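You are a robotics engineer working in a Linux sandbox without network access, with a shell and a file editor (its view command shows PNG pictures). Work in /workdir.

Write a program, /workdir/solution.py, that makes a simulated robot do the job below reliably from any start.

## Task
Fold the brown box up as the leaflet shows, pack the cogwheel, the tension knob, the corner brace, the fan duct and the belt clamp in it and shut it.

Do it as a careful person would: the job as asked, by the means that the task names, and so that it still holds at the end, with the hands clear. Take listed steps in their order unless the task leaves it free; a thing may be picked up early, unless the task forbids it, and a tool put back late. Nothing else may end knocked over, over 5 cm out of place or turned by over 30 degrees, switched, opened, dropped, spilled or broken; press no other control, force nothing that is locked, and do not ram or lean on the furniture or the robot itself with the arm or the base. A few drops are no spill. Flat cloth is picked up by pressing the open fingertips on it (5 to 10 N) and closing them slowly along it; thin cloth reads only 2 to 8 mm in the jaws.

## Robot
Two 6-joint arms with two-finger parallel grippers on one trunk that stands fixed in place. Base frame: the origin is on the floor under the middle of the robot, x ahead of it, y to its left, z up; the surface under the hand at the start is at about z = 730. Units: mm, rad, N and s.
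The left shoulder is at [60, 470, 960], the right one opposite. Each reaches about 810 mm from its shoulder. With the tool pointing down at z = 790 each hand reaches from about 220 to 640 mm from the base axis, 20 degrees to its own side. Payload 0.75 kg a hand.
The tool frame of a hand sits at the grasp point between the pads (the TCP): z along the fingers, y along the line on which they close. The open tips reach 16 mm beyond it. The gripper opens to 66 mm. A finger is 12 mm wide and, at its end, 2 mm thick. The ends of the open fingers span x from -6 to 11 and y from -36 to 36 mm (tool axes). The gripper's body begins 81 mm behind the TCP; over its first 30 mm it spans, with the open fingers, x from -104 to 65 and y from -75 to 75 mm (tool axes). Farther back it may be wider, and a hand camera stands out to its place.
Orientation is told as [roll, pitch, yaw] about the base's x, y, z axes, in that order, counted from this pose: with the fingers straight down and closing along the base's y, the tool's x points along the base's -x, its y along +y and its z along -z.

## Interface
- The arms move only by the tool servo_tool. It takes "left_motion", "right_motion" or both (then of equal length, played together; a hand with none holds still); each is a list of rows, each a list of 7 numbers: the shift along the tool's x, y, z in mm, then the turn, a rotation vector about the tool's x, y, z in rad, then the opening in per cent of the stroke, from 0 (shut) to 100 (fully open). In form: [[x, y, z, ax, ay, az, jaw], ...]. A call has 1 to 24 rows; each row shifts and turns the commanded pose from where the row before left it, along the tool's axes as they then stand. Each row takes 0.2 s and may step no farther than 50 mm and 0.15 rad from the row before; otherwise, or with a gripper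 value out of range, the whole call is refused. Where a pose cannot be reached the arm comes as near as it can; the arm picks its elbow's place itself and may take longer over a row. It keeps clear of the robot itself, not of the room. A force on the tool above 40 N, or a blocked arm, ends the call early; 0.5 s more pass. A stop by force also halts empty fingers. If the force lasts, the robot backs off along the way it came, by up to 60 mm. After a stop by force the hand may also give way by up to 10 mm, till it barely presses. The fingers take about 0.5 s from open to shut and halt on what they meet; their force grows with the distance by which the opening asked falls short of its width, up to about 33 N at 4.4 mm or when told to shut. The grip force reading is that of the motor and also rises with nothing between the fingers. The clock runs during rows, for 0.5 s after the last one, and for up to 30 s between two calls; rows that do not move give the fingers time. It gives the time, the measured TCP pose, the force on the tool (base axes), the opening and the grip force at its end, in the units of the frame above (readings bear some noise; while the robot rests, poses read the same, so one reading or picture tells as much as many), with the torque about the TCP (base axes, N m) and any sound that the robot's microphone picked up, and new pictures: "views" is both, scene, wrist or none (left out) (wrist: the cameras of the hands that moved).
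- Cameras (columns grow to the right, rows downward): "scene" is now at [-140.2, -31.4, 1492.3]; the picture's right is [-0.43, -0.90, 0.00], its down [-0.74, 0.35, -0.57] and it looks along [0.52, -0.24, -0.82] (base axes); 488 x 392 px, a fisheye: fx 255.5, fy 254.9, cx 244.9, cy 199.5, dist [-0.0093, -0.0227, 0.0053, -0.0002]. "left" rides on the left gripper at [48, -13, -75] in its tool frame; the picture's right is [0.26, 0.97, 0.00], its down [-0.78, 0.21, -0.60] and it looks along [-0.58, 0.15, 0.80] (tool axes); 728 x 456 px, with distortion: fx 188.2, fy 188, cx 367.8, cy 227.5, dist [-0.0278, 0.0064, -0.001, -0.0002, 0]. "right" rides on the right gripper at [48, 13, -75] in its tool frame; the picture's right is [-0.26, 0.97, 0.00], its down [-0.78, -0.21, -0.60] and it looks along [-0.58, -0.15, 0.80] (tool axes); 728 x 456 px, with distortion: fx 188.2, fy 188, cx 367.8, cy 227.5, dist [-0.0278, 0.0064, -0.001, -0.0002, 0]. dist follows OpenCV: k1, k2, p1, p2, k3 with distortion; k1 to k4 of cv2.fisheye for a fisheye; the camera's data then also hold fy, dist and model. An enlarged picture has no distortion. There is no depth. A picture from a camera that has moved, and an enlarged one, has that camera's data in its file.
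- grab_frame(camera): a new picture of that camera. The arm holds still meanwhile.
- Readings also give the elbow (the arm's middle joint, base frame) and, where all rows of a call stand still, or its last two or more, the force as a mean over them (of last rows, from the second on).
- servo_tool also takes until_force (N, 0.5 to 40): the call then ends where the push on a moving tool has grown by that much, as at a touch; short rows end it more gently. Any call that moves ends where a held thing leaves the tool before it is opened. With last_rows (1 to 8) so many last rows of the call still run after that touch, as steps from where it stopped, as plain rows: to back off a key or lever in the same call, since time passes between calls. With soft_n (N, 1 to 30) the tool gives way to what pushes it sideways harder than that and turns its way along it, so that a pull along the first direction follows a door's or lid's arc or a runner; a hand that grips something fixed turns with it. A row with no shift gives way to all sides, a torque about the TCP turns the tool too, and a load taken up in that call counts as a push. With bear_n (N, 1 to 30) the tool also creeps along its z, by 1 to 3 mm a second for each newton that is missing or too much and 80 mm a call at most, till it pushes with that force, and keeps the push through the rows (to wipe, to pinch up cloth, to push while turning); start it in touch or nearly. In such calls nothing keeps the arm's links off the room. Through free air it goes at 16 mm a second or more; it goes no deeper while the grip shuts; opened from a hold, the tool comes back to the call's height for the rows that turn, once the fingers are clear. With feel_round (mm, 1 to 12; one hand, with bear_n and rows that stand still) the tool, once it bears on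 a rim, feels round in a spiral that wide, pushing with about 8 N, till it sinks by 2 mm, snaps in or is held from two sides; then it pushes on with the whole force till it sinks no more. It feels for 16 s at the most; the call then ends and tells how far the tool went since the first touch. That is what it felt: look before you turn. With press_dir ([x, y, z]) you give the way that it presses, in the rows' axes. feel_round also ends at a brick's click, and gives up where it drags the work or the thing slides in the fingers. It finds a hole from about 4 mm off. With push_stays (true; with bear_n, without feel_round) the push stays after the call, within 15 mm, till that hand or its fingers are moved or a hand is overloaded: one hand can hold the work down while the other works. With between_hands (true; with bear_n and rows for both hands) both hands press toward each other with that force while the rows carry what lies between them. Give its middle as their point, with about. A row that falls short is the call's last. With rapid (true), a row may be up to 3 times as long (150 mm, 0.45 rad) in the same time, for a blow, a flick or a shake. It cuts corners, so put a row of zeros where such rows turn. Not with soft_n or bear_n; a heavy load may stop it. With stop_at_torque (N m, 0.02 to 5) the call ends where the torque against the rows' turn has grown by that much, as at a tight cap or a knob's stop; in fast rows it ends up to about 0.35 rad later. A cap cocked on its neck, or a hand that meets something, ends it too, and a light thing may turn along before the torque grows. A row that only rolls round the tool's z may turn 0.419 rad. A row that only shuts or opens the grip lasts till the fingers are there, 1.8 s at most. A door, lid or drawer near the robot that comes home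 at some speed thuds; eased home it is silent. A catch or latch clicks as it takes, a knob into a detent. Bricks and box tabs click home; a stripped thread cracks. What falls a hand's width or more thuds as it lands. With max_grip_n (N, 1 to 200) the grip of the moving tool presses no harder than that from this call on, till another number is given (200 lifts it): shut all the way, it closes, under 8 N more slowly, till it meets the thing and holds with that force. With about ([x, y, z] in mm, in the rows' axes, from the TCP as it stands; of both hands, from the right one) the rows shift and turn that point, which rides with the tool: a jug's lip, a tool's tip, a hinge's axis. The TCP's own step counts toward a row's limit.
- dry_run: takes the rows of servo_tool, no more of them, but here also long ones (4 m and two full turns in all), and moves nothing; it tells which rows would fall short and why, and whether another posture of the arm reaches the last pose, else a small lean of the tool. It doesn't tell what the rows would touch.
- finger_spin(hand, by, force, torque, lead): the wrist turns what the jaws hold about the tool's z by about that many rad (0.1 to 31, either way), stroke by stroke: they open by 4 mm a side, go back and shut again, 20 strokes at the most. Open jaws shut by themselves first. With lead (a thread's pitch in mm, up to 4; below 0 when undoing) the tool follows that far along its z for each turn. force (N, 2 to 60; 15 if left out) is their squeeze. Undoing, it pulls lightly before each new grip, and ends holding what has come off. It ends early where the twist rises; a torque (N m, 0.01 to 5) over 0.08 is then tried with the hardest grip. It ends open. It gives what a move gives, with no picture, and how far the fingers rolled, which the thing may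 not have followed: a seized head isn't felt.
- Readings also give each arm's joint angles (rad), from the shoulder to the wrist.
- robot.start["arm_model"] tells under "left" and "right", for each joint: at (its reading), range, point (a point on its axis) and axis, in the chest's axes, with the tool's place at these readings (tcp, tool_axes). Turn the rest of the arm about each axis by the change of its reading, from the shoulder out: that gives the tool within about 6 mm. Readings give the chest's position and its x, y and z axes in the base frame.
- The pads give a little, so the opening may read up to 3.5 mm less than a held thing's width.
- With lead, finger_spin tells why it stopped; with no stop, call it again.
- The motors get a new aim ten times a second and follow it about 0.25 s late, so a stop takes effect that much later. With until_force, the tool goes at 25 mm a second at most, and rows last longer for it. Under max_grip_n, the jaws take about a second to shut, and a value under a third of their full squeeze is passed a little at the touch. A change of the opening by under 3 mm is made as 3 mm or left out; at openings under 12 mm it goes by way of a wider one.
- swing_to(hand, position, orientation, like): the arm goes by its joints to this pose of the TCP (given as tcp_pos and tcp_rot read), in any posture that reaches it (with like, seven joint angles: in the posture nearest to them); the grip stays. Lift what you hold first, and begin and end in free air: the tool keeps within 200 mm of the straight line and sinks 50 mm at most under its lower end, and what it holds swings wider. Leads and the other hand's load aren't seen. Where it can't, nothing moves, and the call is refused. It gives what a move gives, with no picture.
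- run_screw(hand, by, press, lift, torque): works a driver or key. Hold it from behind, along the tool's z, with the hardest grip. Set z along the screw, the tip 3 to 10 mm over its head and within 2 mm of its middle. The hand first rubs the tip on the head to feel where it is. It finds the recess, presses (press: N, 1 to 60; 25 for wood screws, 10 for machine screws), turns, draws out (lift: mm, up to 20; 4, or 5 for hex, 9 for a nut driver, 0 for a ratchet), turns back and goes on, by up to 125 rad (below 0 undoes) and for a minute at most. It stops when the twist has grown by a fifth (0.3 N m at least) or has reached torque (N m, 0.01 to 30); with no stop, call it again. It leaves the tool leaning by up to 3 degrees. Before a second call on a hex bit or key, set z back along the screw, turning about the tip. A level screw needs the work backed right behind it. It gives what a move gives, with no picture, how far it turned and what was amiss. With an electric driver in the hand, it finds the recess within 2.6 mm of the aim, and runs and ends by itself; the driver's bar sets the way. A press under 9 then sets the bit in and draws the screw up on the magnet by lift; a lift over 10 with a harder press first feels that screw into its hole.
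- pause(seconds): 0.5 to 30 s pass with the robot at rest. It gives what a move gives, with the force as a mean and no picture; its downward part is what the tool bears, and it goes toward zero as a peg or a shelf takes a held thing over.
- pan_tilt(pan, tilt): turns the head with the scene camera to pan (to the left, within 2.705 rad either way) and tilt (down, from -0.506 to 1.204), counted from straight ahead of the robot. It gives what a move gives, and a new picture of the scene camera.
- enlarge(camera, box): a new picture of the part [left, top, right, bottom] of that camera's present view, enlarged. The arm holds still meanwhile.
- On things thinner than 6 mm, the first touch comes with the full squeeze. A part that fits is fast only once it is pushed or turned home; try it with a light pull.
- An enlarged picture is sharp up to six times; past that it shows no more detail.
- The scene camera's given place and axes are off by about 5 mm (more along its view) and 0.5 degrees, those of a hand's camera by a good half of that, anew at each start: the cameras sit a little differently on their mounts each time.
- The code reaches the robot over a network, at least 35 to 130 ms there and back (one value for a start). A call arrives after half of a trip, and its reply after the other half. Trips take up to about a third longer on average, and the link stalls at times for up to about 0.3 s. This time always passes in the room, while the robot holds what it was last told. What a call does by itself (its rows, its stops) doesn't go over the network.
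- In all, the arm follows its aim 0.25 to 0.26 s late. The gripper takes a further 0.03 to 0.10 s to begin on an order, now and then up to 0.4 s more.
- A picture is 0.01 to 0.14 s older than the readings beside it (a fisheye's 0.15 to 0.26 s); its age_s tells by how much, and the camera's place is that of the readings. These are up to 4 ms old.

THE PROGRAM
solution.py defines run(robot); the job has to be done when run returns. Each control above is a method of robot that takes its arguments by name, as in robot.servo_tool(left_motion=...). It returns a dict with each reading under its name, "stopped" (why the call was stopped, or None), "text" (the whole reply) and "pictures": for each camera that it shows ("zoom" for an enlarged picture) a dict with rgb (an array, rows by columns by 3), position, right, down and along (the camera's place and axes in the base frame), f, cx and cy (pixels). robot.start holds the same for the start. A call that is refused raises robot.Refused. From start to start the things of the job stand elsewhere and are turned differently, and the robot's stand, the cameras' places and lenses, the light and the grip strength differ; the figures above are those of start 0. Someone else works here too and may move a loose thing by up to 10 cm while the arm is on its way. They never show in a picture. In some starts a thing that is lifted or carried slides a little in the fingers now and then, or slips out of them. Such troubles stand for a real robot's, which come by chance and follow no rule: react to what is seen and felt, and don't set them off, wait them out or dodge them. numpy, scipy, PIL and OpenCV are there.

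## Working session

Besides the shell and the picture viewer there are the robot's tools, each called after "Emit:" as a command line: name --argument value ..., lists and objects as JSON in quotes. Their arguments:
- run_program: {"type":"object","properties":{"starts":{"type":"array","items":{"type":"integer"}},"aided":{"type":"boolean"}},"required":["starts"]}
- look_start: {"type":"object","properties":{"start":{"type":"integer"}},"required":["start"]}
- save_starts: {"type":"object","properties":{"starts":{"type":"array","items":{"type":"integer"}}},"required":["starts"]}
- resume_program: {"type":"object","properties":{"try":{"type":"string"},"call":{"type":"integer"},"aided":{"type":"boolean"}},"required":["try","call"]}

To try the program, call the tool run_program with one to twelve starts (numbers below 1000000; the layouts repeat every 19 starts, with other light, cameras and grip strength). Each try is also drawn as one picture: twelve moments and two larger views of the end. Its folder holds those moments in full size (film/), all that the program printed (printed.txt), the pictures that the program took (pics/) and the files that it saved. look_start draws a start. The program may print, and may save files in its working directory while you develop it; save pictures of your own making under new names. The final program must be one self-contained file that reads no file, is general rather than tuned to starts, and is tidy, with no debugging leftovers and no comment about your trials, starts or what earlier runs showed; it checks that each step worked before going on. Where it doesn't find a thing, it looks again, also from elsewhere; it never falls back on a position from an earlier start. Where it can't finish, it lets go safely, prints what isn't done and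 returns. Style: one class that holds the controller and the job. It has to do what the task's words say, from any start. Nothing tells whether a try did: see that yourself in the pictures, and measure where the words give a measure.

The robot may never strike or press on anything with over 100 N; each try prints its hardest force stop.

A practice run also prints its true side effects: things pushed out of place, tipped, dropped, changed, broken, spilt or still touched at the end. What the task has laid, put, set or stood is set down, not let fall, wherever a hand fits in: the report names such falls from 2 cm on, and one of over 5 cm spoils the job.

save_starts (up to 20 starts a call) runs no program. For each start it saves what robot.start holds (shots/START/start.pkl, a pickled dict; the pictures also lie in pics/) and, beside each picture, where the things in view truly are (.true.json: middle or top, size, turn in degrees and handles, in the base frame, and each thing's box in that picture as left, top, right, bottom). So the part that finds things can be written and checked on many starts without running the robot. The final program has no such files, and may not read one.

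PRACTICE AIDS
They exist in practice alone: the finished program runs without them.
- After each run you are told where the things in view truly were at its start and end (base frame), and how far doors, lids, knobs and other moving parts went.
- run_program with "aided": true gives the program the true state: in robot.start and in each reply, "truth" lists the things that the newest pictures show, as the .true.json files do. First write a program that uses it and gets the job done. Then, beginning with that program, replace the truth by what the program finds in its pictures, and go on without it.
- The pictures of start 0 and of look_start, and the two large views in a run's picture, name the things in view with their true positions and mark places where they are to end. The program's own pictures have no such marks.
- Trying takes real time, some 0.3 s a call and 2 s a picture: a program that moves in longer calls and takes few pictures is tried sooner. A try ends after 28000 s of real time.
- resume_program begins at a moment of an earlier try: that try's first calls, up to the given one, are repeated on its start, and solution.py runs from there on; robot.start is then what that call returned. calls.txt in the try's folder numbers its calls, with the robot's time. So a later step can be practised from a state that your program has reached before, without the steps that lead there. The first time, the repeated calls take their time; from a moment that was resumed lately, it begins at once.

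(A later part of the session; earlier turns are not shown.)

View /workdir/pics/f166.png

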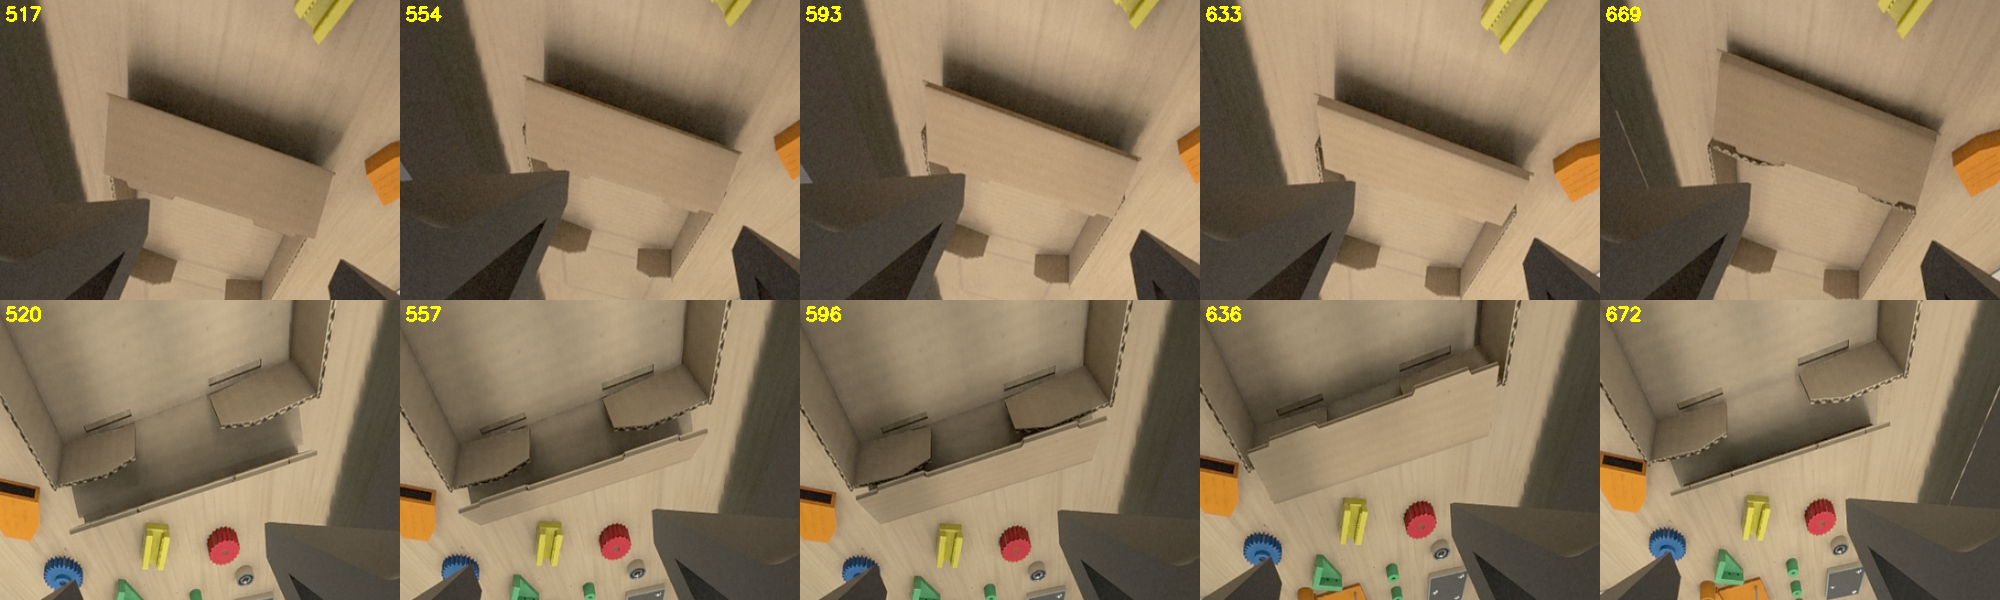

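```bash
cd /workdir && cmp solution.py old/final_0810.py && echo same_as_tested && python3 -m py_compile solution.py && echo compiles && wc -l solution.py && grep -nE "open\(|pickle|imwrite|imread|np\.save|np\.load|truth|TODO|DEBUG" solution.py | head; grep -nE "^class |^def " solution.py
```

```text
same_as_tested
compiles
1751 solution.py
36:def both_sides(name, parent, hinge, axis, outline):
43:def across(*half):
88:def prism(outline, height):
92:def disc(radius, height):
113:class Unfinished(Exception):
117:class Stopped(Exception):
121:def vec(*v):
125:def unit(v):
129:def turn(v):
134:def rotvec(R):
138:def frame(R=None, p=(0, 0, 0)):
146:def apply(T, points):
150:def about(point, v):
156:def blend(A, B, s):
160:def on_table(x, y, yaw=0.0):
164:def raised(T, height):
168:def shoulder(hand):
172:def chain(hand, q):
185:def solve_joints(hand, T, like):
203:def gravity(hand, q):
214:def tool_pose(tip, along, closing, style=(1, 0)):
225:def panel_frames(angles):
234:def front_angles(front, fold, top=None):
240:def on_lid(back, lid, y, clear=0.0):
245:def underside(radius, angle):
250:def camera_pose(picture):
255:def project(picture, pose, points):
272:def sample(image, pixels):
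277:def wood_colour(picture):
288:def brown_shades(picture):
297:def table_grid(low, high, step, height):
302:def colour_map(view, grid, dimmest=0.55, sheen=0.0):
318:def blobs(mask, grid, least):
327:def fit_part(corners, outline, view):
344:def depth_in(polygon, point):
349:def blank_mesh():
375:def paint_box(sight, box, angles):
402:def contrasts(shades):
408:def top_view(view, points, margin, step):
419:def likeness(sights, box, angles):
428:def agreement(sight, box, angles, least=0.05):
434:class BoxPacker:
1750:def run(robot):
```

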